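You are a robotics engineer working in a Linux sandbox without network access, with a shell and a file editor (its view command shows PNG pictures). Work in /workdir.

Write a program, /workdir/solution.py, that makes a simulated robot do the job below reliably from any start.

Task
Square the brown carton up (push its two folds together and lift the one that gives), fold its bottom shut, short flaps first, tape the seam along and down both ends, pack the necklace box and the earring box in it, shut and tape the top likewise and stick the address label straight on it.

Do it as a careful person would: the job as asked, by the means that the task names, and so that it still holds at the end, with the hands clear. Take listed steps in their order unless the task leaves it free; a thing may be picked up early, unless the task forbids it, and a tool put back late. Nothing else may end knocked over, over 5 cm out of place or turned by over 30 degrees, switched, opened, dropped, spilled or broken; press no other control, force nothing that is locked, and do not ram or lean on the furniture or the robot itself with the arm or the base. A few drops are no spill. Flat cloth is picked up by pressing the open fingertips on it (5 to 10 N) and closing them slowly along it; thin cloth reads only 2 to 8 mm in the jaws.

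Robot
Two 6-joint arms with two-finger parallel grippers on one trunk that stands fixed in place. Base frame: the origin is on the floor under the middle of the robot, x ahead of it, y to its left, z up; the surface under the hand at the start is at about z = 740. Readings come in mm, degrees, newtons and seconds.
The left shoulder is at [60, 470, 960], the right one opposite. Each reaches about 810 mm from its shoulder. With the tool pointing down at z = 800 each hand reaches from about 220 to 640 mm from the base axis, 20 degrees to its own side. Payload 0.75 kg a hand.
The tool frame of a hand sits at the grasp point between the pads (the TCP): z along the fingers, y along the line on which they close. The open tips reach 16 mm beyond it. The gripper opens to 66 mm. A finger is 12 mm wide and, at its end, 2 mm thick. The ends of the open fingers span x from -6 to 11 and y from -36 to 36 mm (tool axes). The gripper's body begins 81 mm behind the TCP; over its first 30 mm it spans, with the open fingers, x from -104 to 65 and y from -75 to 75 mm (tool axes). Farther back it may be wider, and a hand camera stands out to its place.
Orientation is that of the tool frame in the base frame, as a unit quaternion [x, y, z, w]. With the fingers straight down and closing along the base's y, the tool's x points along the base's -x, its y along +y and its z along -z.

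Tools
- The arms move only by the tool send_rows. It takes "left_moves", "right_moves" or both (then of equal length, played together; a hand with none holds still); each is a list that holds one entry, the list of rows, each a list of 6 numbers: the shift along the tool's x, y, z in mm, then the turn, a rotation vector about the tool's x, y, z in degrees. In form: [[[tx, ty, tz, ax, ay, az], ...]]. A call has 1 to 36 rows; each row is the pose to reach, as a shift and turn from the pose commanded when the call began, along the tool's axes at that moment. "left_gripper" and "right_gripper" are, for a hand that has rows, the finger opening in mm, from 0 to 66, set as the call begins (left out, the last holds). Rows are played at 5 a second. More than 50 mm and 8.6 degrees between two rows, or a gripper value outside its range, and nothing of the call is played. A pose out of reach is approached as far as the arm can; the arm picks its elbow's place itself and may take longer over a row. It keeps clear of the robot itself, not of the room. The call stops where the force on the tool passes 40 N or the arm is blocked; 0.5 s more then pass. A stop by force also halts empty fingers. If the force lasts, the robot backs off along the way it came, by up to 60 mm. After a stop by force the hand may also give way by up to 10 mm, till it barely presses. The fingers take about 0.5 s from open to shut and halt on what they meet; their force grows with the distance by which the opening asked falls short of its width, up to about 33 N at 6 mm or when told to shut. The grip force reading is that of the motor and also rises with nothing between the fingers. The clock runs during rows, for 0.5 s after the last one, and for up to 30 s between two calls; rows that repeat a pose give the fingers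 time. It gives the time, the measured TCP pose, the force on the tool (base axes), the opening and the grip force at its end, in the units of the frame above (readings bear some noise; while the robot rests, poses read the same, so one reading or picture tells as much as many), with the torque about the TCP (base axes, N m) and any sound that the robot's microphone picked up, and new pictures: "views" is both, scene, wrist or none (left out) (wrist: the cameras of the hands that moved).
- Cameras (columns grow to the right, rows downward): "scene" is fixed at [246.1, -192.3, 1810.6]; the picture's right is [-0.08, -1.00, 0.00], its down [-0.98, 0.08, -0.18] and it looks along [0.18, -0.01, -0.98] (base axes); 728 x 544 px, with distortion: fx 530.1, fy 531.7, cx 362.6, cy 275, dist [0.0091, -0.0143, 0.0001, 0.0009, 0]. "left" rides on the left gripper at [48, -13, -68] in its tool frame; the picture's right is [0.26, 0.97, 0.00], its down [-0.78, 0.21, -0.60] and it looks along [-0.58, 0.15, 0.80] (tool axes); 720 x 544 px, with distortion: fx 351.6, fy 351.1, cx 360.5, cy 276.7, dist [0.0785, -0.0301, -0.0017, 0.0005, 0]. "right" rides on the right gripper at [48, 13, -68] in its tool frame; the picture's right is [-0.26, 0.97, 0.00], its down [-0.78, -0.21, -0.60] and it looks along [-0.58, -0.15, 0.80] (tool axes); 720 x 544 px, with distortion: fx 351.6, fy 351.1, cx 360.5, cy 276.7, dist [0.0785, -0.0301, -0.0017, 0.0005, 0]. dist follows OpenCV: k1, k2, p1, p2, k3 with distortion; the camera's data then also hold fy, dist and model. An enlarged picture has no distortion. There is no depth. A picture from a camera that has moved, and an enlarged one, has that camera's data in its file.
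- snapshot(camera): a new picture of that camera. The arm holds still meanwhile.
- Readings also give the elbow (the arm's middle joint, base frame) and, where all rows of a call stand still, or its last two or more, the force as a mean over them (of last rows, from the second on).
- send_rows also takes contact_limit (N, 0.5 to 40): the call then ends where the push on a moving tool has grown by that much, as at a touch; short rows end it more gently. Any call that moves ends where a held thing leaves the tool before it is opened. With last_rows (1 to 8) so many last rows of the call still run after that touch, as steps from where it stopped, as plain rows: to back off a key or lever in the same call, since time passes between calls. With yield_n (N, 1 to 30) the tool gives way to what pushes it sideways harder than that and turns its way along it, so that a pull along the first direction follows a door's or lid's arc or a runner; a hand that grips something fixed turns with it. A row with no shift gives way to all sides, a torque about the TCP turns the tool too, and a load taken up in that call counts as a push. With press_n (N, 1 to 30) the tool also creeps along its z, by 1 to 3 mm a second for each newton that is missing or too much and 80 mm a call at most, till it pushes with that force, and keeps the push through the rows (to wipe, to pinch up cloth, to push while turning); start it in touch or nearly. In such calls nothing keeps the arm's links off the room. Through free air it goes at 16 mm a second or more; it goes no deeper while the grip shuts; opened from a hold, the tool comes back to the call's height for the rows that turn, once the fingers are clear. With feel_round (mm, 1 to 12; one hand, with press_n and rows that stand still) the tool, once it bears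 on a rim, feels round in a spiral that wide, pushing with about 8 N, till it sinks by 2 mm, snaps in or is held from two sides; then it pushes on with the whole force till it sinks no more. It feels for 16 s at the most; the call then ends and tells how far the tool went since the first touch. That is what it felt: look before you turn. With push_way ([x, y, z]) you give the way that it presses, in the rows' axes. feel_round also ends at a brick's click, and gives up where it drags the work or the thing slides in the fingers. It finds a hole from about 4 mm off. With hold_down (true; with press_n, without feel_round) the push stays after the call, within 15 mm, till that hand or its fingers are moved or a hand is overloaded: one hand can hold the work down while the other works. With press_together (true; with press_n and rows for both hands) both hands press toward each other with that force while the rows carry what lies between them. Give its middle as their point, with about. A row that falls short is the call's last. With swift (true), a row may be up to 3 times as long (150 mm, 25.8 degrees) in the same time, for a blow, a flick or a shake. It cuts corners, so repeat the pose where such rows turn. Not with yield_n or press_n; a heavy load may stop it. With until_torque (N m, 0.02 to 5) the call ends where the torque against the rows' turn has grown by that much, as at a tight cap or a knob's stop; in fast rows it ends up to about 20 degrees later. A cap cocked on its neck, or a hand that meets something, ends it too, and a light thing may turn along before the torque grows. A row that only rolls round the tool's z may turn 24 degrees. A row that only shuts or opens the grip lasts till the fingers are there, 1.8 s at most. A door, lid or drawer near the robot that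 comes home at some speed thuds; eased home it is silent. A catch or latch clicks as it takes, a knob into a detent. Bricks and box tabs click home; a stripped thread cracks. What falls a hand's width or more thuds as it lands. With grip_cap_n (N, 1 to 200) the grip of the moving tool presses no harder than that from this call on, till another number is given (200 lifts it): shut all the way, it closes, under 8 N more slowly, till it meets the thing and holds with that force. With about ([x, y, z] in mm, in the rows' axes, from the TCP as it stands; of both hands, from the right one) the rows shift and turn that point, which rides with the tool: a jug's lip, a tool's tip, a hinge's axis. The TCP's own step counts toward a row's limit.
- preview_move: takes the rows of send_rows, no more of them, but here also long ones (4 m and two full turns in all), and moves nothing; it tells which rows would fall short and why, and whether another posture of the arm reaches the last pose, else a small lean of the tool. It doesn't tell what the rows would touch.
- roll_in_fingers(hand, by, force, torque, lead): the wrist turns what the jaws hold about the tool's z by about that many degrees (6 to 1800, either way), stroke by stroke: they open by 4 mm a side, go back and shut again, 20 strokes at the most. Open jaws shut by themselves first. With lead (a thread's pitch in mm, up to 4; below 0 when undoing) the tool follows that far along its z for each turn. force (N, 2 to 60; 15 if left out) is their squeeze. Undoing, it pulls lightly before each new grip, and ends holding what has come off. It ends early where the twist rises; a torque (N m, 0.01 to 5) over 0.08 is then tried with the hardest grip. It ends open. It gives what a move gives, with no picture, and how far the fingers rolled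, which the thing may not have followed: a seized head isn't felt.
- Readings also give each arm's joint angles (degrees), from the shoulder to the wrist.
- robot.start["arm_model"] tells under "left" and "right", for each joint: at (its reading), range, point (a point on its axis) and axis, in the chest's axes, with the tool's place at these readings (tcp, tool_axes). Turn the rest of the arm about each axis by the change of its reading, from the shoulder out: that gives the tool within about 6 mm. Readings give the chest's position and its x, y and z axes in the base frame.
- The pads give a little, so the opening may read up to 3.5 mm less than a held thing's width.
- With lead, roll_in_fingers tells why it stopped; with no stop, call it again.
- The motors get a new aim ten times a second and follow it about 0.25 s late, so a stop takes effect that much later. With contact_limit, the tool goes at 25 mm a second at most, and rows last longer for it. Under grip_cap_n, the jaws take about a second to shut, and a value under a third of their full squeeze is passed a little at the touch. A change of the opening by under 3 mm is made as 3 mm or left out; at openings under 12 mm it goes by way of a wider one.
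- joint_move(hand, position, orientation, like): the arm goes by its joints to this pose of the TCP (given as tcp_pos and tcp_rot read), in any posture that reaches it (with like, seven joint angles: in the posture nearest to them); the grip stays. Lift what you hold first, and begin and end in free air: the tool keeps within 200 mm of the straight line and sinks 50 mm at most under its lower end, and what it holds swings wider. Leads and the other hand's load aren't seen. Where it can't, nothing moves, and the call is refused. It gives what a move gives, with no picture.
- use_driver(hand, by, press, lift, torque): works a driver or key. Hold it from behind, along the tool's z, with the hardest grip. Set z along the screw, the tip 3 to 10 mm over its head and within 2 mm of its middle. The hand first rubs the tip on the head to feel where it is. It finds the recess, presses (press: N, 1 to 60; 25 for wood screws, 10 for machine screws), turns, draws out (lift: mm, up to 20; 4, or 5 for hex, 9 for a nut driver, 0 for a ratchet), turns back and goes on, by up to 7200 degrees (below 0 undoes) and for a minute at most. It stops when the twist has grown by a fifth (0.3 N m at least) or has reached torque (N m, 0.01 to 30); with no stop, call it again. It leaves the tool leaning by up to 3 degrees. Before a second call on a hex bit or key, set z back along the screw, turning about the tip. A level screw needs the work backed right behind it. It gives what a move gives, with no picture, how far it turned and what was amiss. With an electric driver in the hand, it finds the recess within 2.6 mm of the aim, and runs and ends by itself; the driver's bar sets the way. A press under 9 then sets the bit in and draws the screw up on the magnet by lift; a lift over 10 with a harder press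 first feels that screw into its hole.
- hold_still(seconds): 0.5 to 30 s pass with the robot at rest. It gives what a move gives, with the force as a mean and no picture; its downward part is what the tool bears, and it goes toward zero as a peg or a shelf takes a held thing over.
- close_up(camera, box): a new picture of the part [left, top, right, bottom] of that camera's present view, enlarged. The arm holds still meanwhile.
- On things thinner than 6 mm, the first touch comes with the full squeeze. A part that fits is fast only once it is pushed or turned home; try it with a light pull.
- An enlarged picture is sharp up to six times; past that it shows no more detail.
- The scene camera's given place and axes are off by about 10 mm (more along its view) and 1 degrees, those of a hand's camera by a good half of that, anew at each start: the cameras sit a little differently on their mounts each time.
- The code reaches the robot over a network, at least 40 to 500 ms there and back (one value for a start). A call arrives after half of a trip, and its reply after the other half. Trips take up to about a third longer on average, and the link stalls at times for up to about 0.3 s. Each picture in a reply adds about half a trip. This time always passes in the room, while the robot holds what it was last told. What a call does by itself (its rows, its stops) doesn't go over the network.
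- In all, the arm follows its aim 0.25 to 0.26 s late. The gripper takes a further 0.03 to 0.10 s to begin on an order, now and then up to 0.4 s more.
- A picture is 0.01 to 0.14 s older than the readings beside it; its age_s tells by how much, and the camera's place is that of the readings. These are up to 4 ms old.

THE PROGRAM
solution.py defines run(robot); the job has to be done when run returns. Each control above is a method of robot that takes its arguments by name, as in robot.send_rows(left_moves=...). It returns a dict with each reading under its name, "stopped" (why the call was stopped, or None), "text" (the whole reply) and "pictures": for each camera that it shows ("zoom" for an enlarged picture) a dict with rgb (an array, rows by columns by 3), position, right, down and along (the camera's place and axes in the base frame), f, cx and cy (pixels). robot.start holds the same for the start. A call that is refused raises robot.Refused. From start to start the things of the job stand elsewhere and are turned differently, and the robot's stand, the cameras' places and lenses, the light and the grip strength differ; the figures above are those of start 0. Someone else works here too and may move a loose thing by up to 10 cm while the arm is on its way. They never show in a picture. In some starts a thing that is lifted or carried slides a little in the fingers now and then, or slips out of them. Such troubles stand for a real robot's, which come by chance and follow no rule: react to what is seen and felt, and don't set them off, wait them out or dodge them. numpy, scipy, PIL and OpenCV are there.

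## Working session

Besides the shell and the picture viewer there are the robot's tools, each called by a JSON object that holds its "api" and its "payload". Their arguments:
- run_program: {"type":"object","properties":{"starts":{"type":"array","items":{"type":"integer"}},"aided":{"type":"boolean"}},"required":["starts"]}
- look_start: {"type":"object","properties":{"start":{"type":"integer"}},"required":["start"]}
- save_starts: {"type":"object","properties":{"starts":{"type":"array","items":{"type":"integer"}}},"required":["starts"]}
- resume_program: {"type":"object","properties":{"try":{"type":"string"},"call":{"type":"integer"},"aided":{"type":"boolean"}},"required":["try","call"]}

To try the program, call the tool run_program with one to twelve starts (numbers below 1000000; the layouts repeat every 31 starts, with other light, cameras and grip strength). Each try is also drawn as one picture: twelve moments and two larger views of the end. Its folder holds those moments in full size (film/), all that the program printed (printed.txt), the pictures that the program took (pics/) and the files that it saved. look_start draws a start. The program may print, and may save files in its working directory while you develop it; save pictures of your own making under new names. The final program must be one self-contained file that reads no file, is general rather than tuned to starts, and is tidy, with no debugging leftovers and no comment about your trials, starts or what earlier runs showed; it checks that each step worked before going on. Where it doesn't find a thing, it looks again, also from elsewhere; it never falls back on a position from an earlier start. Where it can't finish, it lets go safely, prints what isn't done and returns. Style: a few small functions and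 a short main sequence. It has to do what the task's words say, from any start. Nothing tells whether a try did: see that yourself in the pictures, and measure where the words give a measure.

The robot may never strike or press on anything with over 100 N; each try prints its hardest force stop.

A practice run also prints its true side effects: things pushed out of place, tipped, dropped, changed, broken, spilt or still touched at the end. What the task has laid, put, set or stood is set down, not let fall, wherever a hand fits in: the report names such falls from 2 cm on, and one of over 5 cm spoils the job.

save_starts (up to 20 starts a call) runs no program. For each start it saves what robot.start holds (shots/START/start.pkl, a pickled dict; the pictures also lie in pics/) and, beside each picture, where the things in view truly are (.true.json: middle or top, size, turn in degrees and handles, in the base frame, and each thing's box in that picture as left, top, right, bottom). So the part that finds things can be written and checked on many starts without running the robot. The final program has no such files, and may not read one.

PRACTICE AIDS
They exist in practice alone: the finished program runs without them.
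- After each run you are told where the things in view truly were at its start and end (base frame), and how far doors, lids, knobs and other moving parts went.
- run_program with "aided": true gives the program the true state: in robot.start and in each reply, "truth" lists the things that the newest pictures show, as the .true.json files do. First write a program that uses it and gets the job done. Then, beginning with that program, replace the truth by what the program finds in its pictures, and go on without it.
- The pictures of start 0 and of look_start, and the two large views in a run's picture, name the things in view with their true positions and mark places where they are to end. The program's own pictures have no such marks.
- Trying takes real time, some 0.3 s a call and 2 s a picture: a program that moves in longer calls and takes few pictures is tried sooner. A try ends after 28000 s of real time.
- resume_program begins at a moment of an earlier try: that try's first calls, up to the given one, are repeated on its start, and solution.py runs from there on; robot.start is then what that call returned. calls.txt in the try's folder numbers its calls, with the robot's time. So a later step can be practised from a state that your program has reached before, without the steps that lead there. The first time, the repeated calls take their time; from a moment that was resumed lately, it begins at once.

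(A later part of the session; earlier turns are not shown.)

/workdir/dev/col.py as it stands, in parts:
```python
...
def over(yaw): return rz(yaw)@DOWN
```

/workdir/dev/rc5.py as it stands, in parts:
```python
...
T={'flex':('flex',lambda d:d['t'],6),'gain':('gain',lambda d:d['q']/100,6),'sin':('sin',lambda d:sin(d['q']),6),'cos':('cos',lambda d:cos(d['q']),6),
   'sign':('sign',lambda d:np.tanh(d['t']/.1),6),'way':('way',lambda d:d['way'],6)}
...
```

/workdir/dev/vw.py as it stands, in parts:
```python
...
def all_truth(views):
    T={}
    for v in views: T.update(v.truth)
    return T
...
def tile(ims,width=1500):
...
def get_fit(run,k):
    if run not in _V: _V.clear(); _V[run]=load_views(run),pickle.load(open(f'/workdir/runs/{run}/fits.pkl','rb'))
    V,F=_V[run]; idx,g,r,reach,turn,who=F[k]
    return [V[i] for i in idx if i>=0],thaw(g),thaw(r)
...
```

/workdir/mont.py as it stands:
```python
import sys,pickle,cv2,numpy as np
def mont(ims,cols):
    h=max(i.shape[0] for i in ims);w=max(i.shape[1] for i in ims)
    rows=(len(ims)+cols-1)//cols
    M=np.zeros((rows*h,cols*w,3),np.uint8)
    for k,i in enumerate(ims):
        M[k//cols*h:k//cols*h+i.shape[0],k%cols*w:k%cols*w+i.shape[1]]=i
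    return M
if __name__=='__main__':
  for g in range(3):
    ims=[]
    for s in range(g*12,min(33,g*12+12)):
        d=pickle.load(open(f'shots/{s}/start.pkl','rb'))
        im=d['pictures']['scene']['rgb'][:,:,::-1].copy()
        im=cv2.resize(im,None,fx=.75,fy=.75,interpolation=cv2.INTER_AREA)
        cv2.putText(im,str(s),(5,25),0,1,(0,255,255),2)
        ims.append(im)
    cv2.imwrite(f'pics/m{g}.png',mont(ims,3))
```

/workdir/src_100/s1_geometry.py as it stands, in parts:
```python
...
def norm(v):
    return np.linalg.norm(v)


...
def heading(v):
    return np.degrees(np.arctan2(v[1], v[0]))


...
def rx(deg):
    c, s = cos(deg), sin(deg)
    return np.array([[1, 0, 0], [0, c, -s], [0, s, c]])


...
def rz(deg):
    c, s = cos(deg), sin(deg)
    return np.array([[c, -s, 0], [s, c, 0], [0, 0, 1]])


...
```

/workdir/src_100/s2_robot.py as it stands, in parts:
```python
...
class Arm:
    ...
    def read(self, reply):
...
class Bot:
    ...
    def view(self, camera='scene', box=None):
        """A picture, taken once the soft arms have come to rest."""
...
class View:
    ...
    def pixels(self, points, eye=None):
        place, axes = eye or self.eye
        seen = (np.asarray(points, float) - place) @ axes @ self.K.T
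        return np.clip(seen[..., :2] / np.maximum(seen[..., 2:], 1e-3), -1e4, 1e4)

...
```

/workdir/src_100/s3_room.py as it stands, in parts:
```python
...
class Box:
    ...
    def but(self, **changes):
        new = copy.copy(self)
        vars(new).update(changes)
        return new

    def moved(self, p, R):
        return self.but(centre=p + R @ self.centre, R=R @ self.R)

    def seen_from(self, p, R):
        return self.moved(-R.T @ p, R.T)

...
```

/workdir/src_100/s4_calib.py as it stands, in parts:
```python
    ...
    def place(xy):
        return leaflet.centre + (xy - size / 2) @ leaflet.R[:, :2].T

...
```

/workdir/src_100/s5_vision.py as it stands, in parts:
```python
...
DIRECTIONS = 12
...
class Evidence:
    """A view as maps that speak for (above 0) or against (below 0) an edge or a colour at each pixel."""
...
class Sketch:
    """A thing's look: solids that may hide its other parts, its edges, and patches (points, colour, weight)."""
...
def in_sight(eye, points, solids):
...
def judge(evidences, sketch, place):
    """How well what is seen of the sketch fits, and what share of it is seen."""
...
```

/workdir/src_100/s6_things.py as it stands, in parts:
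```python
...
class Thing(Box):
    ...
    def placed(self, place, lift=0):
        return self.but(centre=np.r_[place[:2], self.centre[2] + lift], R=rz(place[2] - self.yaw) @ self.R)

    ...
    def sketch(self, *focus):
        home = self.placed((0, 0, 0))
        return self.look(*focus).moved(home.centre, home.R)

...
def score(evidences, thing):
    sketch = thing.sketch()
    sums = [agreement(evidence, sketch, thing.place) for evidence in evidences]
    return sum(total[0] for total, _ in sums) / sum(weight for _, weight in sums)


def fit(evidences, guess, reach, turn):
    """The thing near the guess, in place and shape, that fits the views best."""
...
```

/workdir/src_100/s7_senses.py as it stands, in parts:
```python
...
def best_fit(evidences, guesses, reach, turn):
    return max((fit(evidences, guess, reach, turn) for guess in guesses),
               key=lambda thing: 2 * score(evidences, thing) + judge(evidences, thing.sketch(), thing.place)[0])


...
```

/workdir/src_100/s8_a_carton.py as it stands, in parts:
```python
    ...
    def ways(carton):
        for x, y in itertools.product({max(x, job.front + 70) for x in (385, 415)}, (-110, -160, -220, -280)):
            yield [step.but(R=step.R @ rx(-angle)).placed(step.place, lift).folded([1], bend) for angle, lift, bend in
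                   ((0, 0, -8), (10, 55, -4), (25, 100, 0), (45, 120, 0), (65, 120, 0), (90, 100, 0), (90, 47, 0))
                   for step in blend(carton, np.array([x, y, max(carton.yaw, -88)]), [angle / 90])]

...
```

View /workdir/pics/a.png

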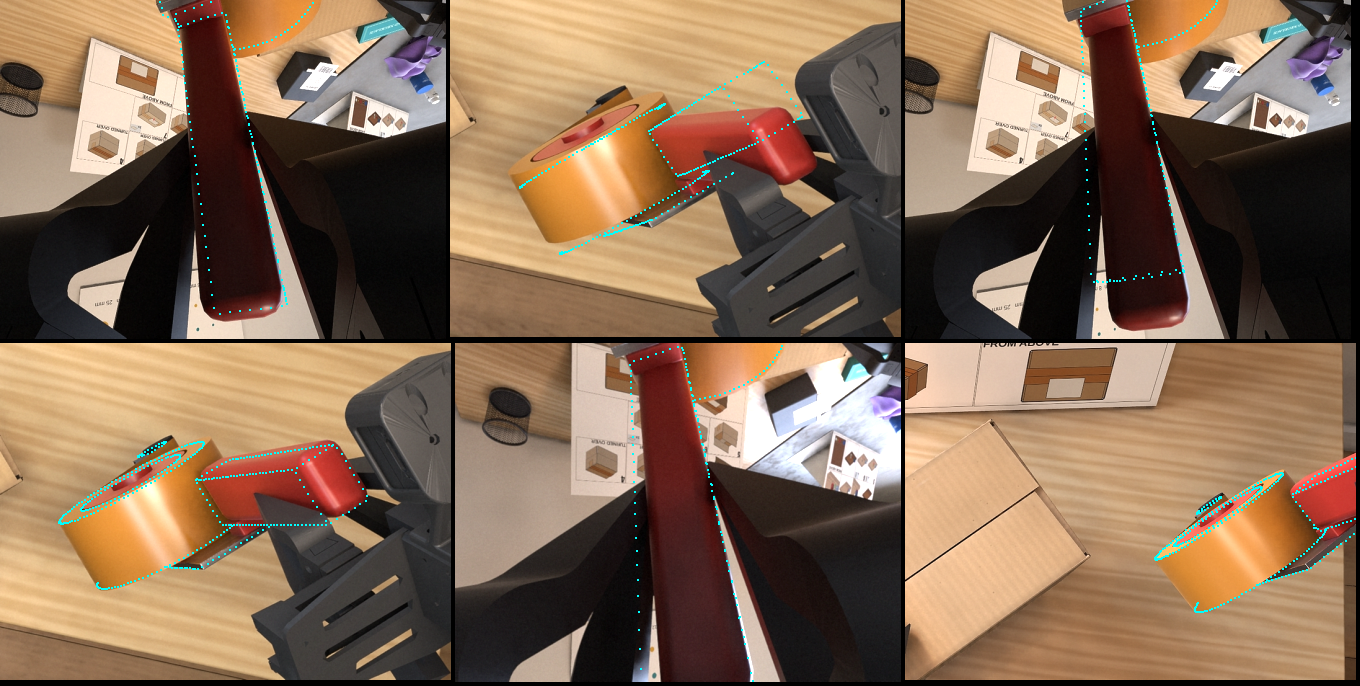

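```bash
cd /workdir; cat > dev/seat.py <<'E'
exec(open('/workdir/dev/vw.py').read())
import os
NEAR=0
def marks(self, view, place, most=9999):
    R, origin = rz(place[2]), np.r_[place[:2], 0]
    keep = np.linspace(0, len(self.points) - 1, min(most, len(self.points))).astype(int)
    eye=(view.eye[0] - origin) @ R
    keep = keep[in_sight(eye, self.points[keep], self.solids)&(np.linalg.norm(self.points[keep]-eye,axis=1)>NEAR)]
    points = origin + self.points[keep] @ R.T
    run = view.pixels(points + self.ways[keep] @ R.T) - view.pixels(points)
    direction = np.round(heading(run.T) * DIRECTIONS / 180).astype(int) % DIRECTIONS
    return points, np.where(self.colours[keep] < 0, direction, DIRECTIONS + self.colours[keep]), self.weights[keep]
Sketch.marks=marks
def seat(evs,gun0):
    plane = gun0.centre, gun0.R @ rx(-90)
    evidences=[e.seen_from(*plane) for e in evs]
    gun=gun0.seen_from(*plane)
    pried = [gun.but(centre=gun.R @ (rz(angle) - np.eye(3)) @ [88, 18, 0], R=gun.R @ rz(angle)) for angle in (-5, -2.5, 0, 2.5, 5)]
    seen = best_fit(evidences, pried, 25, 15)
    q,s=judge(evidences, seen.sketch(), seen.place)
    g=gun.placed(seen.place).moved(*plane)
    d=g.seen_from(gun0.centre,gun0.R)
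    grip=d.R.T@(np.array([-88,-18,-2.])-d.centre)
    return g,seen.moved(*plane),d.centre,heading(d.R[[0,2],0]),q,s,grip
if __name__=='__main__':
  for run in sys.argv[1:]:
    F=pickle.load(open(f'/workdir/runs/{run}/fits.pkl','rb'))
    for k,f in enumerate(F):
        if f[5]!=['seat']: continue
        vs,g,r=get_fit(run,k); evs=[Evidence(v) for v in vs]; T=all_truth(vs).get('red tape gun')
        out=f'{run[4:]} F{k} '+''.join(v.camera[0] for v in vs)
        for NEAR in (0,75,100):
            G,S,c,t,q,s,grip=seat(evs,g[0])
            e=S.R.T@(S.centre-T['centre'])
            out+=f' | {c[0]:5.1f} {c[2]:5.1f} t{t:5.1f} q{q:.2f} s{s:.1f} e{e[0]:5.1f} {e[2]:5.1f}'
        print(out,flush=True)
E
(OMP_NUM_THREADS=1 python3 dev/seat.py 100_start19 100_start0 100_start1 100_start11 100_start12 100_start16 > /tmp/s1.txt &  OMP_NUM_THREADS=1 python3 dev/seat.py 100_start17 100_start21 100_start24 100_start27 100_start5 100_start9 > /tmp/s2.txt; wait); cat /tmp/s1.txt /tmp/s2.txt
```

```text
start19 F34 rs |  15.9   4.8 t  4.7 q0.40 s1.2 e 10.2   2.8 |  15.4   4.8 t  4.6 q0.40 s1.3 e  9.7   2.9 |  15.9   4.8 t  4.7 q0.38 s1.3 e 10.2   2.8
start19 F44 rs |   7.2   2.8 t -5.8 q0.48 s1.1 e -2.9   2.5 |   7.5   3.2 t -5.4 q0.48 s1.1 e -3.1   2.9 |   7.2   2.8 t -5.8 q0.44 s1.1 e -2.9   2.5
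start19 F56 rs |   7.3 -11.0 t -7.3 q0.46 s0.9 e -5.0   6.0 |  16.5 -11.7 t -7.4 q0.47 s0.9 e  3.7   6.4 |  10.5 -13.6 t  6.8 q0.40 s1.0 e -1.3   4.3
start19 F68 rs |   0.7   6.1 t -4.6 q0.46 s1.1 e -3.2   2.8 |   0.7   6.1 t -4.6 q0.46 s1.1 e -3.2   2.8 |  14.0   7.2 t  4.3 q0.41 s1.3 e  9.9   3.5
start19 F70 rls |   3.1  13.7 t  3.3 q0.50 s2.3 e -2.9   9.1 |   3.1  13.7 t  3.3 q0.49 s2.3 e -2.9   9.1 |   3.1  13.7 t  3.3 q0.48 s2.3 e -2.9   9.1
start19 F101 rs |   5.3  10.3 t -0.3 q0.60 s1.0 e  2.5   4.9 |   5.3  10.3 t -0.3 q0.60 s1.0 e  2.5   4.9 |  11.0   8.8 t -0.5 q0.57 s1.0 e  8.3   3.4
start19 F111 rs |  -4.8   4.3 t -2.0 q0.61 s0.9 e -7.0   3.8 |  -1.9   3.9 t -2.2 q0.57 s0.9 e -3.5   3.5 |  14.7   5.0 t -2.5 q0.54 s1.0 e 12.4   5.3
start19 F119 rs |  -4.5   6.4 t -1.6 q0.54 s1.0 e -7.1   4.0 |  11.0   6.0 t -1.7 q0.57 s1.0 e  7.9   4.0 |  11.0   6.0 t -1.7 q0.55 s1.0 e  7.9   4.0
start19 F121 rls |   5.1   6.0 t  1.0 q0.48 s2.1 e -3.5   6.9 |   5.1   6.0 t  1.0 q0.48 s2.1 e -3.5   6.9 |   5.1   6.0 t  1.0 q0.47 s2.2 e -3.5   6.9
start0 F36 rs |   8.8  10.7 t  3.1 q0.58 s0.8 e  7.4  -5.8 |  -5.6   9.3 t  4.2 q0.63 s0.7 e -7.2  -6.3 |  -3.1   9.6 t  4.2 q0.64 s0.7 e -4.9  -6.1
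start0 F38 rls |   2.4  11.4 t  6.4 q0.70 s1.6 e -2.0  -5.7 |   2.4  11.4 t  6.4 q0.73 s1.6 e -2.0  -5.7 |   2.4  11.4 t  6.4 q0.72 s1.6 e -2.0  -5.7
start0 F69 rs |   7.5   8.2 t  3.7 q0.65 s0.4 e -0.7  -4.4 |   3.8   7.1 t  3.0 q0.58 s0.5 e -4.6  -5.2 |   3.8   7.1 t  3.0 q0.62 s0.4 e -4.6  -5.2
start0 F70 rs |  10.9   8.6 t  2.9 q0.67 s1.2 e  2.0  -4.3 |  10.9   8.6 t  2.9 q0.66 s1.2 e  2.0  -4.3 |  10.9   8.6 t  2.9 q0.65 s1.2 e  2.0  -4.3
start0 F72 rls |   7.3  10.6 t  4.3 q0.70 s1.4 e -3.3  -4.6 |   7.3  10.6 t  4.3 q0.71 s1.4 e -3.3  -4.6 |   7.3  10.6 t  4.3 q0.71 s1.4 e -3.3  -4.6
start1 F47 rs |  -3.6   4.6 t  9.6 q0.65 s0.3 e -6.2   3.3 |  -9.0   0.3 t 10.8 q0.69 s0.3 e-12.2   0.3 |   6.5  12.5 t 13.6 q0.60 s0.3 e  5.7   9.1
start1 F48 rs |   2.8   8.9 t  4.6 q0.64 s1.1 e  0.4   6.2 |   5.5   9.4 t  4.5 q0.61 s1.2 e  3.2   6.5 |   5.1  10.0 t  5.3 q0.59 s1.2 e  2.9   7.1
start1 F50 rls |   6.5   7.5 t  2.3 q0.77 s1.3 e -3.5   6.0 |   6.5   7.5 t  2.3 q0.77 s1.3 e -3.5   6.0 |   6.5   7.5 t  2.3 q0.77 s1.3 e -3.5   6.0
start1 F110 rs | -11.8  -1.0 t  8.3 q0.60 s0.3 e-13.2  -3.0 |  -7.2   4.3 t 13.9 q0.59 s0.3 e -7.8   2.4 |   8.8   0.4 t-14.0 q0.56 s0.3 e  8.9  -1.5
start1 F111 rs |   3.6  10.4 t  6.3 q0.59 s1.1 e  3.6   6.8 |   3.6  10.4 t  6.3 q0.58 s1.1 e  3.5   6.8 |   3.6  10.4 t  6.3 q0.57 s1.2 e  3.5   6.8
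start1 F113 rls |   3.6  12.5 t  6.0 q0.67 s1.3 e -5.0   5.3 |   3.6  12.5 t  6.0 q0.69 s1.3 e -5.0   5.3 |   3.6  12.5 t  6.0 q0.69 s1.3 e -5.0   5.3
start11 F30 rs |  -1.8   7.5 t  3.6 q0.62 s1.3 e -3.7  -4.8 |  -1.4   7.5 t  3.5 q0.66 s1.3 e -3.3  -4.8 |  -1.4   7.5 t  3.5 q0.70 s1.3 e -3.3  -4.8
start11 F32 rls |   3.1  11.8 t  4.5 q0.64 s2.2 e -1.1  -3.5 |   3.1  11.8 t  4.5 q0.66 s2.2 e -1.1  -3.5 |   3.1  11.8 t  4.5 q0.66 s2.2 e -1.1  -3.5
start11 F64 rs |  -2.9   6.8 t  2.8 q0.60 s1.3 e -3.7  -5.5 |  -2.6   6.8 t  2.7 q0.63 s1.3 e -3.4  -5.5 |  -2.9   6.8 t  2.8 q0.64 s1.3 e -3.7  -5.5
start11 F66 rls |   2.0  10.4 t  4.6 q0.67 s2.2 e -1.6  -4.6 |   2.0  10.4 t  4.6 q0.69 s2.2 e -1.6  -4.6 |   2.0  10.4 t  4.6 q0.69 s2.2 e -1.6  -4.6
start12 F40 rs |   8.9  10.4 t  7.1 q0.55 s0.5 e  3.0  -1.3 |   6.8   9.8 t  6.8 q0.54 s0.4 e  0.3  -1.7 |   0.2   8.8 t  6.2 q0.49 s0.4 e -6.3  -1.9
start12 F41 rs |  10.0   8.6 t  5.0 q0.67 s1.2 e  1.3  -2.5 |  17.2   9.6 t  4.1 q0.65 s1.3 e  9.2  -2.0 |  10.0   8.6 t  5.0 q0.67 s1.3 e  1.3  -2.5
start12 F43 rls |   7.7  10.4 t  4.8 q0.66 s1.4 e -0.6  -4.1 |   8.1  10.4 t  5.0 q0.68 s1.4 e -0.2  -4.1 |   8.1  10.4 t  5.0 q0.67 s1.4 e -0.2  -4.1
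start12 F75 rs |  13.8   9.0 t  7.9 q0.54 s0.5 e  7.0  -1.3 |   1.9   6.8 t  7.7 q0.56 s0.5 e -5.1  -1.8 |  11.6  14.9 t  9.3 q0.52 s0.4 e  5.8   4.7
start12 F76 rs |  16.6   8.2 t  3.6 q0.57 s1.2 e  7.1  -1.4 |  10.3   7.5 t  3.5 q0.56 s1.2 e  0.7  -1.7 |  17.2   8.2 t  3.6 q0.54 s1.3 e  7.6  -1.4
start12 F78 rls |   7.0  10.0 t  5.8 q0.66 s1.3 e -1.9  -2.1 |   7.4  10.0 t  5.8 q0.68 s1.3 e -1.6  -2.2 |   7.4  10.0 t  5.8 q0.68 s1.3 e -1.6  -2.2
start16 F33 rs |  -0.4   9.6 t  3.0 q0.67 s0.4 e -4.5   3.3 |  -0.4   9.6 t  3.0 q0.77 s0.3 e -4.5   3.3 |  -0.4   9.6 t  3.0 q0.73 s0.3 e -4.5   3.3
start16 F34 rs |   1.1   9.0 t  5.3 q0.79 s1.1 e -4.1   2.4 |   0.8   9.0 t  5.4 q0.79 s1.2 e -4.4   2.5 |   1.1   9.0 t  5.3 q0.80 s1.1 e -4.1   2.4
start16 F36 rls |   2.0  12.5 t  7.4 q0.70 s1.4 e -4.1   3.2 |   2.0  12.5 t  7.4 q0.70 s1.4 e -4.1   3.2 |   2.0  12.5 t  7.4 q0.71 s1.4 e -4.1   3.2
start16 F67 rs |   1.5   9.0 t  6.1 q0.58 s0.4 e -3.1   3.0 |   1.1   9.0 t  6.1 q0.62 s0.3 e -3.5   3.0 |   1.1   9.0 t  6.1 q0.70 s0.3 e -3.5   3.0
start16 F68 rs |   0.9   8.2 t  5.2 q0.71 s1.2 e -4.1   2.3 |   0.6   8.2 t  4.9 q0.72 s1.2 e -4.4   2.3 |   1.7   8.2 t  5.2 q0.73 s1.2 e -3.4   2.3
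start16 F70 rls |   2.8  12.9 t  6.7 q0.70 s1.2 e -4.4   3.6 |   2.8  12.9 t  6.6 q0.70 s1.2 e -4.4   3.6 |   2.8  12.9 t  6.6 q0.71 s1.2 e -4.4   3.6
start17 F33 rs |   0.1  11.4 t  4.8 q0.53 s1.2 e -2.7  -4.0 |   0.1  11.4 t  4.8 q0.51 s1.3 e -2.7  -4.0 |   0.1  11.4 t  4.8 q0.50 s1.3 e -2.7  -4.0
start17 F35 rls |   3.8  14.4 t  5.9 q0.64 s2.1 e -1.4  -3.2 |   3.8  14.4 t  5.9 q0.64 s2.1 e -1.4  -3.2 |   3.8  14.4 t  5.9 q0.64 s2.2 e -1.4  -3.2
start17 F66 rs |   5.5   8.2 t  2.9 q0.64 s1.0 e -2.8  -5.9 |  14.1   8.5 t  3.0 q0.64 s1.0 e  5.7  -6.0 |   1.4   9.0 t  3.3 q0.60 s1.1 e -7.1  -4.8
start17 F68 rls |  10.1  11.4 t  5.7 q0.69 s1.9 e -2.0  -4.3 |  10.1  11.4 t  5.7 q0.69 s1.9 e -2.0  -4.3 |  10.1  11.4 t  5.7 q0.69 s2.0 e -2.0  -4.3
start21 F33 rs |  -5.3   5.4 t  3.1 q0.69 s1.2 e -7.2   2.3 |  -5.3   5.4 t  3.1 q0.68 s1.2 e -7.2   2.3 |  -2.1   4.6 t  3.3 q0.71 s1.3 e -4.1   1.4
start21 F35 rls |  -0.1  10.4 t  2.8 q0.69 s2.1 e -5.1   2.9 |  -0.1  10.4 t  3.0 q0.69 s2.1 e -5.1   3.0 |  -0.1  10.4 t  2.8 q0.68 s2.2 e -5.1   2.9
start21 F73 rs |  -7.6   3.8 t  1.9 q0.57 s1.0 e -6.3   1.6 | -15.3   4.4 t  3.1 q0.52 s1.0 e-13.9   2.7 | -15.3   4.4 t  3.1 q0.52 s1.0 e-13.9   2.7
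start21 F75 rls |  -3.0   8.6 t  4.0 q0.66 s1.8 e -3.3   3.2 |  -3.0   8.6 t  3.9 q0.66 s1.9 e -3.3   3.2 |  -3.0   8.6 t  3.9 q0.66 s1.9 e -3.3   3.2
start24 F30 rs |   3.3  11.9 t  8.9 q0.63 s0.9 e -3.6  -8.3 |   3.3  11.9 t  8.9 q0.65 s0.9 e -3.6  -8.3 |   3.3  11.9 t  8.9 q0.70 s0.9 e -3.6  -8.3
start24 F32 rls |   2.4  15.2 t  8.2 q0.66 s1.6 e -4.2  -8.6 |   2.5  15.4 t  8.1 q0.68 s1.7 e -4.0  -8.4 |   2.5  15.4 t  7.7 q0.70 s1.7 e -3.9  -8.4
start24 F44 rs |   0.1   9.4 t  8.5 q0.72 s0.9 e -3.0  -8.2 |   0.1   9.4 t  8.5 q0.73 s0.9 e -3.0  -8.2 |   0.1   9.4 t  8.5 q0.74 s0.8 e -3.0  -8.2
start24 F46 rls |   1.1  12.8 t  7.3 q0.66 s1.6 e -3.3  -8.0 |   1.1  12.8 t  7.3 q0.68 s1.6 e -3.3  -8.0 |   1.1  12.8 t  7.3 q0.68 s1.6 e -3.3  -8.0
start24 F77 rs |  15.7   8.6 t  5.1 q0.56 s0.7 e 14.8  -6.0 |  14.5   8.6 t  5.1 q0.55 s0.7 e 13.6  -5.9 |  14.5   8.6 t  5.1 q0.53 s0.6 e 13.6  -5.9
start24 F78 rs |   4.0   7.5 t  4.6 q0.63 s1.2 e  2.0  -6.1 |   4.0   7.5 t  4.6 q0.62 s1.2 e  2.0  -6.1 |   4.0   7.5 t  4.6 q0.61 s1.2 e  2.0  -6.1
start24 F80 rls |  -1.5   9.2 t  6.1 q0.71 s1.6 e -4.8  -7.8 |  -1.5   9.2 t  6.1 q0.71 s1.6 e -4.8  -7.8 |   0.3   9.6 t  6.1 q0.71 s1.6 e -2.9  -7.6
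start27 F31 rs |  12.9   7.2 t  2.8 q0.72 s1.2 e 10.0  -0.8 |   1.9   6.0 t  3.9 q0.76 s1.2 e -1.2  -1.4 |   1.9   6.0 t  3.9 q0.77 s1.2 e -1.2  -1.4
start27 F33 rls |   5.2   7.9 t  5.1 q0.59 s2.0 e -0.1  -1.8 |   4.0   9.6 t  3.8 q0.66 s2.1 e -1.1  -0.0 |   5.2   7.9 t  5.1 q0.60 s2.1 e -0.1  -1.8
start27 F64 rs |  -1.5   6.0 t  3.4 q0.54 s1.3 e -4.5  -1.1 |  -1.5   6.0 t  3.4 q0.56 s1.3 e -4.5  -1.1 |  -1.3   6.0 t  3.4 q0.57 s1.3 e -4.3  -1.1
start27 F66 rls |   5.5   9.2 t  5.8 q0.70 s2.0 e  0.6   0.2 |   5.5   9.2 t  5.8 q0.72 s2.0 e  0.6   0.2 |   5.5   9.2 t  5.8 q0.71 s2.0 e  0.6   0.2
start5 F35 rs |  11.5   7.6 t  3.3 q0.70 s1.2 e  9.0  -0.6 |  11.6   7.6 t  3.3 q0.71 s1.2 e  9.1  -0.6 |  11.5   7.6 t  3.3 q0.71 s1.3 e  9.0  -0.6
start5 F37 rls |   3.3  10.4 t  5.6 q0.71 s2.0 e -1.6  -0.8 |   2.9  10.0 t  6.3 q0.71 s2.1 e -2.1  -1.1 |   2.9  10.0 t  6.3 q0.72 s2.2 e -2.1  -1.1
start5 F68 rs |  13.1   6.4 t  3.9 q0.65 s1.1 e 11.3  -0.5 |  13.1   6.4 t  3.9 q0.66 s1.2 e 11.3  -0.5 |  13.1   6.4 t  3.9 q0.67 s1.2 e 11.3  -0.5
start5 F70 rls |   2.5   8.6 t  7.1 q0.67 s1.8 e -1.8  -1.2 |   2.5   8.6 t  7.1 q0.69 s1.9 e -1.8  -1.2 |   2.5   8.6 t  7.1 q0.69 s1.9 e -1.8  -1.2
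start9 F35 rs |   0.4   7.1 t  6.1 q0.71 s1.2 e -1.7  -0.0 |  -2.9   8.2 t  6.7 q0.77 s1.3 e -4.8   1.4 |   0.0   7.1 t  6.2 q0.74 s1.2 e -2.1   0.0
start9 F37 rls |   3.6  11.0 t  6.9 q0.72 s2.1 e -3.4   0.8 |   3.6  11.0 t  6.9 q0.74 s2.1 e -3.4   0.8 |   3.6  11.0 t  6.9 q0.74 s2.1 e -3.4   0.8
start9 F68 rs |  -3.3   2.9 t  4.1 q0.70 s1.2 e -1.7   0.0 |  -3.3   2.9 t  4.1 q0.74 s1.2 e -1.7   0.0 |  -3.3   2.9 t  4.1 q0.74 s1.2 e -1.7   0.0
start9 F70 rls |   1.2   6.4 t  6.7 q0.69 s2.0 e  0.7  -0.4 |   1.2   6.4 t  6.7 q0.70 s2.1 e  0.7  -0.4 |   1.2   6.4 t  6.7 q0.71 s2.1 e  0.7  -0.4
```

```bash
cd /workdir; cat > /tmp/a.py <<'E'
src=open('/workdir/dev/seat.py').read().split("if __name__")[0]; exec(src)
for run,k in (('100_start19',34),('100_start19',56),('100_start19',70),('100_start27',31)):
    vs,g,r=get_fit(run,k); evs=[Evidence(v) for v in vs]; T=all_truth(vs).get('red tape gun'); gun0=g[0]
    plane = gun0.centre, gun0.R @ rx(-90)
    evidences=[e.seen_from(*plane) for e in evs]
    gun=gun0.seen_from(*plane)
    print(run,k)
    for angle in np.arange(-9,9.1,1.5):
        G=gun.but(centre=gun.R @ (rz(angle) - np.eye(3)) @ [88, 18, 0], R=gun.R @ rz(angle))
        out=f'{angle:5.1f}'
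        for E in (evidences,evidences[:1],evidences[-1:]):
            s=fit(E,G,25,15); q,sh=judge(E,s.sketch(),s.place)
            d=gun.placed(s.place).moved(*plane).seen_from(gun0.centre,gun0.R)
            out+=f' | {d.centre[0]:5.1f} {d.centre[2]:5.1f} t{heading(d.R[[0,2],0]):5.1f} q{q:.2f} sc{score(E,s):.2f}'
        print(out)
E
OMP_NUM_THREADS=1 python3 /tmp/a.py; grep -i -E "calib|felt|feel" runs/100_start19/log.txt | head
```

```text
100_start19 34
 -9.0 |  23.2   2.1 t -6.9 q0.50 sc0.12 |   6.4  -1.0 t -2.3 q0.42 sc0.10 |  10.1   3.3 t -5.6 q0.46 sc0.12
 -7.5 |  16.1   2.5 t -5.4 q0.46 sc0.10 |   6.3  -2.5 t -1.4 q0.49 sc0.11 |   7.9   3.3 t -5.4 q0.47 sc0.12
 -6.0 |   4.5   3.2 t -5.4 q0.44 sc0.10 |   6.5  -2.2 t -1.4 q0.51 sc0.12 |   5.2   3.2 t -5.4 q0.42 sc0.10
 -4.5 |  16.6   0.9 t -6.2 q0.44 sc0.10 |  14.2   3.5 t-15.8 q0.61 sc0.14 |  -4.6   4.2 t -5.2 q0.22 sc0.01
 -3.0 |   5.4   2.8 t -5.4 q0.41 sc0.10 |  18.0  26.2 t 11.9 q0.66 sc0.18 |  17.5   4.8 t  4.6 q0.36 sc0.12
 -1.5 |   8.8   5.0 t  5.2 q0.44 sc0.10 |   7.5  12.5 t 12.5 q0.67 sc0.14 |   9.5   5.0 t  4.8 q0.40 sc0.10
  0.0 |   0.7   5.4 t  5.1 q0.38 sc0.07 |   2.6  10.5 t -9.7 q0.48 sc0.06 |   7.1   4.6 t  5.2 q0.45 sc0.09
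  1.5 |   3.3   5.4 t  4.8 q0.37 sc0.07 |   3.1   7.8 t  0.5 q0.53 sc0.11 |   1.2   5.4 t  5.0 q0.37 sc0.13
  3.0 |  -1.1   3.6 t -5.5 q0.26 sc0.01 |   1.5   9.5 t-14.5 q0.48 sc0.11 |  -7.8   4.5 t -5.4 q0.19 sc-0.06
  4.5 |  -7.2   4.5 t -5.6 q0.33 sc0.06 |  -3.1   4.3 t -0.2 q0.41 sc0.11 | -10.3   4.5 t -5.7 q0.34 sc0.06
  6.0 |   4.5   3.2 t -5.7 q0.33 sc0.05 |   4.1  11.0 t  2.4 q0.42 sc0.11 |  -7.8   4.5 t -5.6 q0.32 sc0.02
  7.5 |  -6.2   4.5 t -5.6 q0.30 sc0.05 |   3.2  10.0 t  0.2 q0.38 sc0.10 | -19.3   6.8 t -5.5 q0.33 sc0.05
  9.0 |  -8.2   4.9 t -5.5 q0.19 sc-0.00 |   1.1  10.4 t  2.9 q0.40 sc0.10 | -18.7   6.5 t -5.7 q0.32 sc0.02
100_start19 56
 -9.0 |  25.6 -14.2 t -7.6 q0.49 sc0.10 |   7.5  15.5 t 16.2 q0.41 sc0.13 |  20.6 -13.6 t -7.6 q0.44 sc0.10
 -7.5 |  16.3 -12.8 t -7.6 q0.48 sc0.09 |  -0.9  12.2 t 16.4 q0.51 sc0.13 |  31.7 -14.6 t -7.4 q0.47 sc0.11
 -6.0 |   5.5 -12.1 t -6.3 q0.43 sc0.08 |  -3.9   9.3 t 16.4 q0.55 sc0.18 |  24.9 -13.6 t -7.4 q0.46 sc0.09
 -4.5 |   4.2 -12.2 t -6.3 q0.47 sc0.08 |  -1.2   5.6 t 14.0 q0.60 sc0.17 |  24.6 -13.6 t -7.2 q0.46 sc0.08
 -3.0 |  24.4 -13.8 t  6.1 q0.33 sc0.06 | -10.4  -0.8 t 10.0 q0.65 sc0.17 |  19.9 -13.3 t -6.4 q0.39 sc0.08
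 -1.5 |   5.0 -11.8 t -5.8 q0.26 sc0.01 |  -2.1   6.8 t 12.8 q0.65 sc0.18 |  22.8 -14.2 t  6.6 q0.37 sc0.07
  0.0 |   6.4 -11.0 t -5.9 q0.41 sc0.03 |   8.2   9.5 t-16.5 q0.49 sc0.05 |  12.4 -13.6 t  6.5 q0.43 sc0.07
  1.5 |  -5.4 -11.4 t  3.7 q0.38 sc0.04 |   5.9  13.7 t-10.4 q0.29 sc0.04 |  -0.3 -11.8 t  5.2 q0.42 sc0.08
  3.0 | -12.7 -10.8 t  3.8 q0.35 sc0.02 |  21.9  -1.4 t  3.6 q0.40 sc0.07 |  -9.3 -11.0 t  5.6 q0.38 sc0.10
  4.5 | -17.2 -10.4 t  3.7 q0.34 sc0.00 |   2.6  -2.6 t  1.7 q0.21 sc0.06 | -17.2 -10.4 t  4.9 q0.37 sc0.03
  6.0 |  12.3 -11.0 t  3.4 q0.30 sc0.01 |   1.5  -0.6 t  1.2 q0.25 sc0.08 |  -2.8 -13.7 t -7.0 q0.36 sc0.01
  7.5 |   4.0 -14.7 t -6.5 q0.33 sc0.05 |   2.9  11.7 t  3.8 q0.33 sc0.10 |   3.8 -14.7 t -6.4 q0.32 sc0.02
  9.0 |   2.8 -14.7 t -7.6 q0.33 sc0.05 |  -0.6   8.7 t -8.2 q0.37 sc0.11 |   4.6 -10.6 t  3.9 q0.30 sc-0.01
100_start19 70
 -9.0 |   0.1   8.8 t -0.7 q0.50 sc0.20 |   6.4   4.7 t -1.4 q0.45 sc0.12 |  11.6   9.6 t -0.1 q0.51 sc0.16
 -7.5 |  -0.6  10.4 t -0.1 q0.51 sc0.20 |   5.1   3.1 t -2.5 q0.49 sc0.12 |  -2.6   8.8 t -0.9 q0.55 sc0.15
 -6.0 |   6.2  10.0 t  5.8 q0.51 sc0.18 |   7.0  17.4 t  6.0 q0.67 sc0.14 | -10.5   9.2 t -0.5 q0.54 sc0.14
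 -4.5 |   3.6  13.6 t  3.3 q0.51 sc0.16 |   5.2  16.0 t -1.6 q0.67 sc0.16 |  -5.8   9.2 t -0.5 q0.52 sc0.13
 -3.0 |   3.4  14.3 t  5.1 q0.43 sc0.14 |   6.9  17.1 t  4.3 q0.81 sc0.18 |   0.3   8.8 t -0.9 q0.50 sc0.12
 -1.5 |   2.2  12.5 t  8.0 q0.40 sc0.09 |  15.4  24.6 t  6.4 q0.63 sc0.18 |  -0.8  -3.3 t -1.2 q0.36 sc0.15
  0.0 |   5.4  12.8 t  0.0 q0.29 sc0.06 |  -3.6  11.0 t-16.3 q0.50 sc0.11 | -24.0  14.3 t -0.1 q0.50 sc0.16
  1.5 |   8.8  10.2 t  6.2 q0.32 sc0.07 |  -6.7   8.2 t-13.6 q0.46 sc0.12 | -10.6  14.0 t -0.3 q0.51 sc0.14
  3.0 |   5.6  10.2 t  6.5 q0.31 sc0.08 |  -0.6   1.9 t-13.1 q0.40 sc0.11 | -14.9   9.5 t -0.3 q0.32 sc0.04
  4.5 |   6.2  10.6 t  6.2 q0.28 sc0.07 |  -8.3  15.1 t-13.4 q0.39 sc0.12 | -17.2   9.7 t -0.4 q0.48 sc0.13
  6.0 |   5.1  10.6 t  6.2 q0.24 sc0.04 | -10.2  11.7 t-13.7 q0.39 sc0.11 |  -1.6  15.0 t  0.0 q0.38 sc0.11
  7.5 |   4.8  11.0 t  6.7 q0.21 sc0.04 |  -8.3  13.3 t-14.3 q0.38 sc0.11 | -28.5   9.5 t -0.4 q0.30 sc0.02
  9.0 |   3.7  10.8 t  6.6 q0.20 sc0.02 |   1.2   3.1 t -2.0 q0.37 sc0.10 | -12.7   9.2 t -2.2 q0.37 sc0.08
100_start27 31
 -9.0 |  17.2   6.0 t  2.2 q0.65 sc0.21 |   6.0  -3.1 t -0.5 q0.41 sc0.09 |  17.2   6.0 t  2.2 q0.71 sc0.29
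 -7.5 |  15.5   6.4 t  2.2 q0.66 sc0.21 |   3.0  -2.1 t -1.8 q0.42 sc0.10 |  15.5   6.4 t  2.2 q0.73 sc0.29
 -6.0 |  18.5   6.8 t  2.9 q0.66 sc0.23 |  11.9  15.1 t 16.4 q0.41 sc0.12 |  18.5   6.8 t  2.9 q0.72 sc0.32
 -4.5 |  13.1   5.8 t  4.1 q0.70 sc0.21 |   6.2   1.8 t  0.8 q0.45 sc0.10 |  15.5   7.2 t  2.7 q0.72 sc0.32
 -3.0 |  13.7   5.4 t  4.2 q0.75 sc0.24 |   1.5   9.0 t 16.4 q0.59 sc0.14 |  13.7   5.4 t  4.2 q0.82 sc0.34
 -1.5 |   5.4   7.6 t  2.7 q0.73 sc0.21 |   6.5  13.3 t 12.6 q0.62 sc0.13 |   5.4   7.6 t  2.7 q0.81 sc0.30
  0.0 |   5.9   5.6 t  3.9 q0.69 sc0.22 |  12.2  17.6 t 14.4 q0.48 sc0.12 |   1.9   6.0 t  3.9 q0.86 sc0.37
  1.5 |  -1.0   6.4 t  3.7 q0.70 sc0.20 |  23.4  28.5 t  9.3 q0.49 sc0.08 |  -1.0   6.4 t  3.7 q0.84 sc0.37
  3.0 |  -6.5   6.8 t  3.5 q0.66 sc0.19 |  24.3  28.7 t  9.0 q0.43 sc0.10 |  -6.5   6.8 t  3.6 q0.83 sc0.33
  4.5 | -14.1   7.1 t  3.2 q0.65 sc0.18 |   8.0  14.7 t  9.2 q0.34 sc0.09 | -12.2   7.1 t  3.2 q0.81 sc0.30
  6.0 |   6.6   7.5 t  2.2 q0.56 sc0.15 |   2.7  -5.1 t  1.0 q0.34 sc0.09 |  -8.7   7.1 t  2.6 q0.77 sc0.23
  7.5 |   0.1   7.9 t  2.2 q0.56 sc0.13 |   0.4   3.9 t  2.6 q0.35 sc0.09 | -17.8   7.4 t  2.6 q0.73 sc0.21
  9.0 |   0.1   7.9 t  2.4 q0.53 sc0.13 |  -7.6   3.1 t  2.4 q0.37 sc0.09 |  -1.1   7.9 t  2.4 q0.60 sc0.17
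67 147s     calib rrrrrrrrllllllllls miss 0.11 [ 834.2 -136.   873. ] [-0.7, 3.37, 3.39, -0.31, 0.4, -1.82, -0.09, 0.09, 3.02, 0.64, 0.37, 0.11, 2.72, -0.01, -0.18, 0.03] [-0.9, -0.83, -6.42, -0.09, -0.14, -0.15, 0.22, -0.56, 2.99, -2.38, -1.06, -0.12, -2.55, -0.01, 0.14, -0.07] [array([ 2.7, -2.4, 11.7,  0.5,  0.4,  0.4])] moved [1.0, 0.4, 0.7, 0.3, 0.9, 0.4, 0.7, 0.9, 0.9, 1.1, 1.1, 0.9, 0.5, 0.9, 0.9, 0.9, 0.7]
192 324s     force right 36 J3 113 ['feel_table', 'square_up']
201 336s     sq 15 (4, 16) 15.3 [421.0, -103.0, 742.0] give 0.5 felt -0.6 1.1 le[ 2.7 -0.1  0.7] re[ 0.  -0.9  1.7]
204 340s     sq 31 (8, 16) 31.6 [421.0, -103.0, 742.0] give -0.1 felt -0.6 1.1 le[ 2.4 -0.6  1. ] re[ 0.9 -0.3  2. ]
```

```bash
cd /workdir; cat > /tmp/a.py <<'E'
src=open('/workdir/dev/seat.py').read().split("if __name__")[0]; exec(src)
ims=[]
for run,k,angle in (('100_start19',34,0),('100_start19',70,-4.5),('100_start27',31,0)):
    vs,g,r=get_fit(run,k); evs=[Evidence(v) for v in vs]; gun0=g[0]
    plane = gun0.centre, gun0.R @ rx(-90)
    evidences=[e.seen_from(*plane) for e in evs]
    gun=gun0.seen_from(*plane)
    G=gun.but(centre=gun.R @ (rz(angle) - np.eye(3)) @ [88, 18, 0], R=gun.R @ rz(angle))
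    s=fit(evidences[-1:] if k!=70 else evidences,G,25,15).moved(*plane)
    ims+=[over(v,s,1.3,gain=1.1,pad=40) for v in vs[1:]]
    print([ (v.camera,v.K[0,0].round(),v.rgb.shape) for v in vs], all_truth(vs)['red tape gun'])
tile(ims,1500)
E
OMP_NUM_THREADS=1 python3 /tmp/a.py
```

```text
[('right', np.float64(365.0), (546, 720, 3)), ('scene', np.float64(1736.0), (543, 728, 3))] {'name': 'red tape gun', 'centre': [371.0, -289.0, 1107.0], 'size': [307.0, 125.0, 58.0], 'yaw': 40.0, 'tilt': 86, 'foot_top_z': [951.0, 1262.0], 'handles': [[377.0, -307.0, 1200.0]]}
[('right', np.float64(365.0), (546, 720, 3)), ('left', np.float64(1191.0), (546, 720, 3)), ('scene', np.float64(1744.0), (543, 728, 3))] {'name': 'red tape gun', 'centre': [387.0, -292.0, 1111.0], 'size': [307.0, 125.0, 58.0], 'yaw': -50.0, 'tilt': 90, 'foot_top_z': [955.0, 1267.0], 'handles': [[396.0, -302.0, 1205.0]]}
[('right', np.float64(365.0), (546, 720, 3)), ('scene', np.float64(1489.0), (543, 728, 3))] {'name': 'red tape gun', 'centre': [384.0, -281.0, 1113.0], 'size': [307.0, 125.0, 58.0], 'yaw': 40.0, 'tilt': 86, 'foot_top_z': [957.0, 1268.0], 'handles': [[391.0, -298.0, 1206.0]]}
```

View /workdir/pics/a.png

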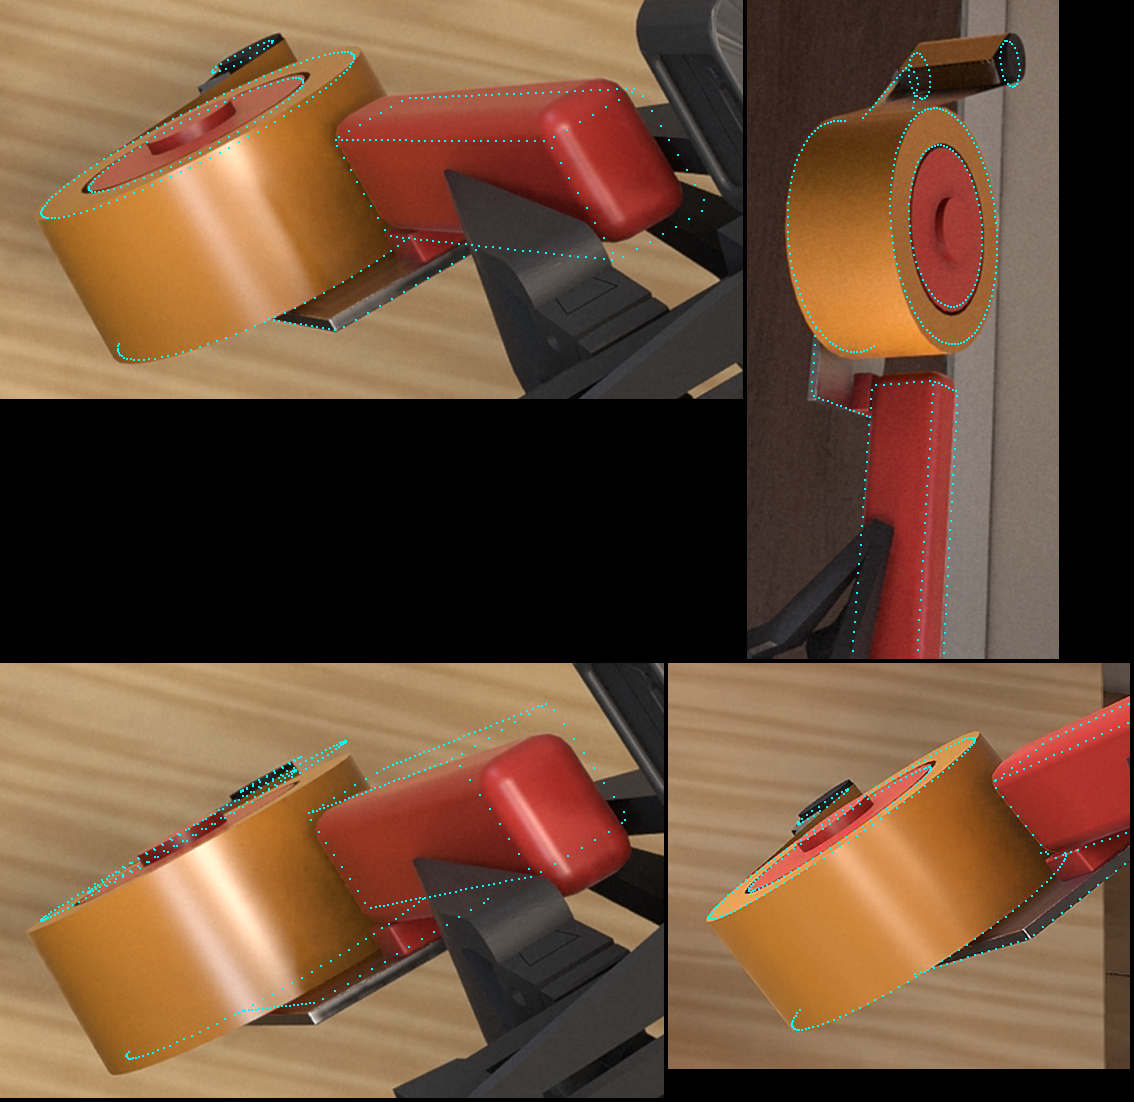

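```bash
cd /workdir; cat > /tmp/a.py <<'E'
src=open('/workdir/dev/seat.py').read().split("if __name__")[0]; exec(src)
import time
for run,k in (('100_start19',34),('100_start19',56),('100_start19',70),('100_start17',33)):
    vs,g,r=get_fit(run,k); evs=[Evidence(v) for v in vs]; T=all_truth(vs).get('red tape gun'); gun0=g[0]
    plane = gun0.centre, gun0.R @ rx(-90)
    evidences=[e.seen_from(*plane) for e in evs]
    gun=gun0.seen_from(*plane)
    print(run,k); t0=time.time()
    for tw in (-7.5,-5,-2.5,0,2.5,5):
        out=f'{tw:5.1f}'
        for angle in (-5,-2.5,0,2.5):
            M=rz(angle)@rx(tw)
            G=gun.but(centre=gun.R @ (M - np.eye(3)) @ [88, 18, 0], R=gun.R @ M)
            E=evidences
            s=fit(E,G,25,15); q,sh=judge(E,s.sketch(),s.place)
            d=gun.placed(s.place).moved(*plane).seen_from(gun0.centre,gun0.R)
            out+=f' | {d.centre[0]:5.1f} {d.centre[2]:5.1f} t{heading(d.R[[0,2],0]):5.1f} q{q:.2f} sc{score(E,s):.2f}'
        print(out)
    print(time.time()-t0)
E
OMP_NUM_THREADS=1 python3 /tmp/a.py
```

```text
100_start19 34
 -7.5 |  17.4  -3.1 t -9.1 q0.36 sc0.08 |  -3.8   2.7 t -8.4 q0.31 sc0.04 |  -6.8   3.5 t -8.2 q0.23 sc-0.00 |   3.4  10.5 t -7.8 q0.29 sc0.02
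 -5.0 |  18.0   1.3 t -7.0 q0.40 sc0.10 |   7.8   2.6 t -7.3 q0.35 sc0.06 |  13.6   1.2 t -8.6 q0.27 sc0.03 |  11.2   1.2 t -8.8 q0.26 sc0.04
 -2.5 |   9.1  -6.5 t -8.3 q0.37 sc0.10 |   8.2   5.6 t -5.8 q0.39 sc0.05 |   8.5   4.5 t  4.5 q0.35 sc0.03 |  -1.4   3.7 t -6.9 q0.33 sc0.05
  0.0 |  12.7   5.0 t -5.6 q0.40 sc0.10 |  15.9   4.8 t  4.7 q0.40 sc0.11 |   0.7   5.4 t  5.1 q0.38 sc0.07 |   7.7  -5.4 t -7.8 q0.32 sc0.05
  2.5 |   4.6   3.2 t -4.8 q0.48 sc0.11 |  13.2   1.9 t -5.8 q0.50 sc0.12 |   2.9   2.9 t -5.0 q0.47 sc0.12 |  -0.6   3.3 t -5.7 q0.40 sc0.09
  5.0 |  13.7   2.4 t -5.9 q0.52 sc0.12 |   9.3   3.0 t -5.5 q0.53 sc0.13 |   4.5   4.4 t -4.2 q0.49 sc0.12 |  -2.1   5.2 t -4.0 q0.47 sc0.10
3.8166911602020264
100_start19 56
 -7.5 |   7.6  -7.7 t -8.6 q0.32 sc0.05 |   4.6  -7.3 t -8.2 q0.28 sc0.02 |  11.0  -8.1 t -8.2 q0.29 sc0.01 |   6.4 -17.0 t -9.6 q0.23 sc0.02
 -5.0 |  16.7 -12.0 t -7.3 q0.42 sc0.06 |   6.9 -12.4 t -7.8 q0.34 sc0.04 |   8.9  -8.5 t -7.6 q0.32 sc0.01 |   6.6 -16.3 t -9.4 q0.25 sc0.02
 -2.5 |   8.1 -11.2 t -6.4 q0.42 sc0.08 |   6.7 -10.8 t -6.8 q0.43 sc0.05 |   7.9  -9.4 t -7.2 q0.35 sc0.03 |   7.0 -10.6 t -6.8 q0.29 sc0.01
  0.0 |   7.3 -11.0 t -7.3 q0.46 sc0.08 |   5.2 -13.3 t  2.0 q0.34 sc0.03 |   6.4 -11.0 t -5.9 q0.41 sc0.03 |  -9.2 -10.6 t  4.9 q0.32 sc0.04
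  2.5 |   0.3 -13.0 t -6.5 q0.46 sc0.07 |  18.2 -13.8 t -6.6 q0.46 sc0.09 |   6.1 -11.4 t -6.7 q0.51 sc0.08 |  -8.4 -13.5 t -6.2 q0.38 sc0.06
  5.0 |  11.3 -17.5 t -5.4 q0.50 sc0.08 |   2.8 -14.2 t -6.0 q0.54 sc0.10 |   4.2 -13.4 t -4.5 q0.50 sc0.08 |   5.6 -13.4 t -4.3 q0.53 sc0.08
3.78731632232666
100_start19 70
 -7.5 |   7.4   6.1 t -2.6 q0.28 sc0.07 |   4.3  13.7 t 11.2 q0.27 sc0.05 |  -2.1   8.1 t  6.0 q0.20 sc0.02 |   3.7   7.6 t  6.8 q0.20 sc0.04
 -5.0 |   2.7  13.8 t  3.7 q0.40 sc0.12 |   2.5  14.9 t  4.2 q0.37 sc0.08 |  -1.8  16.3 t  5.1 q0.25 sc0.05 |   3.3   9.5 t  5.4 q0.23 sc0.05
 -2.5 |   3.5  13.6 t  2.6 q0.47 sc0.15 |   2.4  12.4 t  7.6 q0.40 sc0.09 |   3.6  13.2 t  9.3 q0.31 sc0.06 |   7.1   9.8 t  6.0 q0.29 sc0.06
  0.0 |   3.1  13.7 t  3.3 q0.50 sc0.17 |   2.8  12.1 t  7.3 q0.45 sc0.15 |   5.4  12.8 t  0.0 q0.29 sc0.06 |   9.2  10.6 t  6.5 q0.31 sc0.08
  2.5 |   1.0  10.4 t  0.5 q0.56 sc0.20 |   1.7  13.0 t  0.6 q0.47 sc0.17 |   6.8  10.8 t  5.8 q0.40 sc0.13 |   3.1  10.4 t  6.1 q0.32 sc0.09
  5.0 |   0.7   9.7 t  0.7 q0.54 sc0.22 |  -0.5  12.4 t  1.3 q0.53 sc0.20 |  -0.4  14.8 t  1.8 q0.42 sc0.19 |   2.7  15.5 t  1.9 q0.38 sc0.14
5.695638418197632
100_start17 33
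 -7.5 |  11.3  -1.3 t -6.7 q0.40 sc0.11 |   5.4  -1.7 t -5.9 q0.32 sc0.08 |  -2.5  12.3 t -6.3 q0.34 sc0.07 |  -4.5  -3.1 t -8.0 q0.29 sc0.06
 -5.0 |  11.3  -0.1 t -5.5 q0.39 sc0.11 |   5.7 -14.2 t -5.7 q0.33 sc0.09 |   5.0   9.4 t -5.4 q0.33 sc0.05 |   2.3  14.1 t -5.1 q0.28 sc0.03
 -2.5 |   8.5   0.2 t -4.4 q0.40 sc0.11 |  -1.1  11.0 t -2.8 q0.43 sc0.09 | -10.1   3.2 t -4.8 q0.37 sc0.09 |  -1.1   9.9 t -3.3 q0.41 sc0.07
  0.0 |   5.8  10.3 t -2.3 q0.46 sc0.13 |   5.8  10.0 t -2.8 q0.45 sc0.13 |   0.1  11.4 t  4.8 q0.53 sc0.14 |   1.9  11.7 t  5.6 q0.40 sc0.11
  2.5 |   5.1  -0.0 t -1.3 q0.40 sc0.14 |   4.4  -0.0 t -1.3 q0.40 sc0.13 |  -1.2  10.0 t -0.8 q0.41 sc0.07 |   0.3  10.0 t -0.8 q0.33 sc0.06
  5.0 |   6.3   2.0 t -0.5 q0.43 sc0.14 |   4.8   2.0 t -0.3 q0.42 sc0.14 |   0.2   2.4 t -0.2 q0.42 sc0.14 |  -0.4   8.6 t -1.3 q0.50 sc0.10
2.8454763889312744
```

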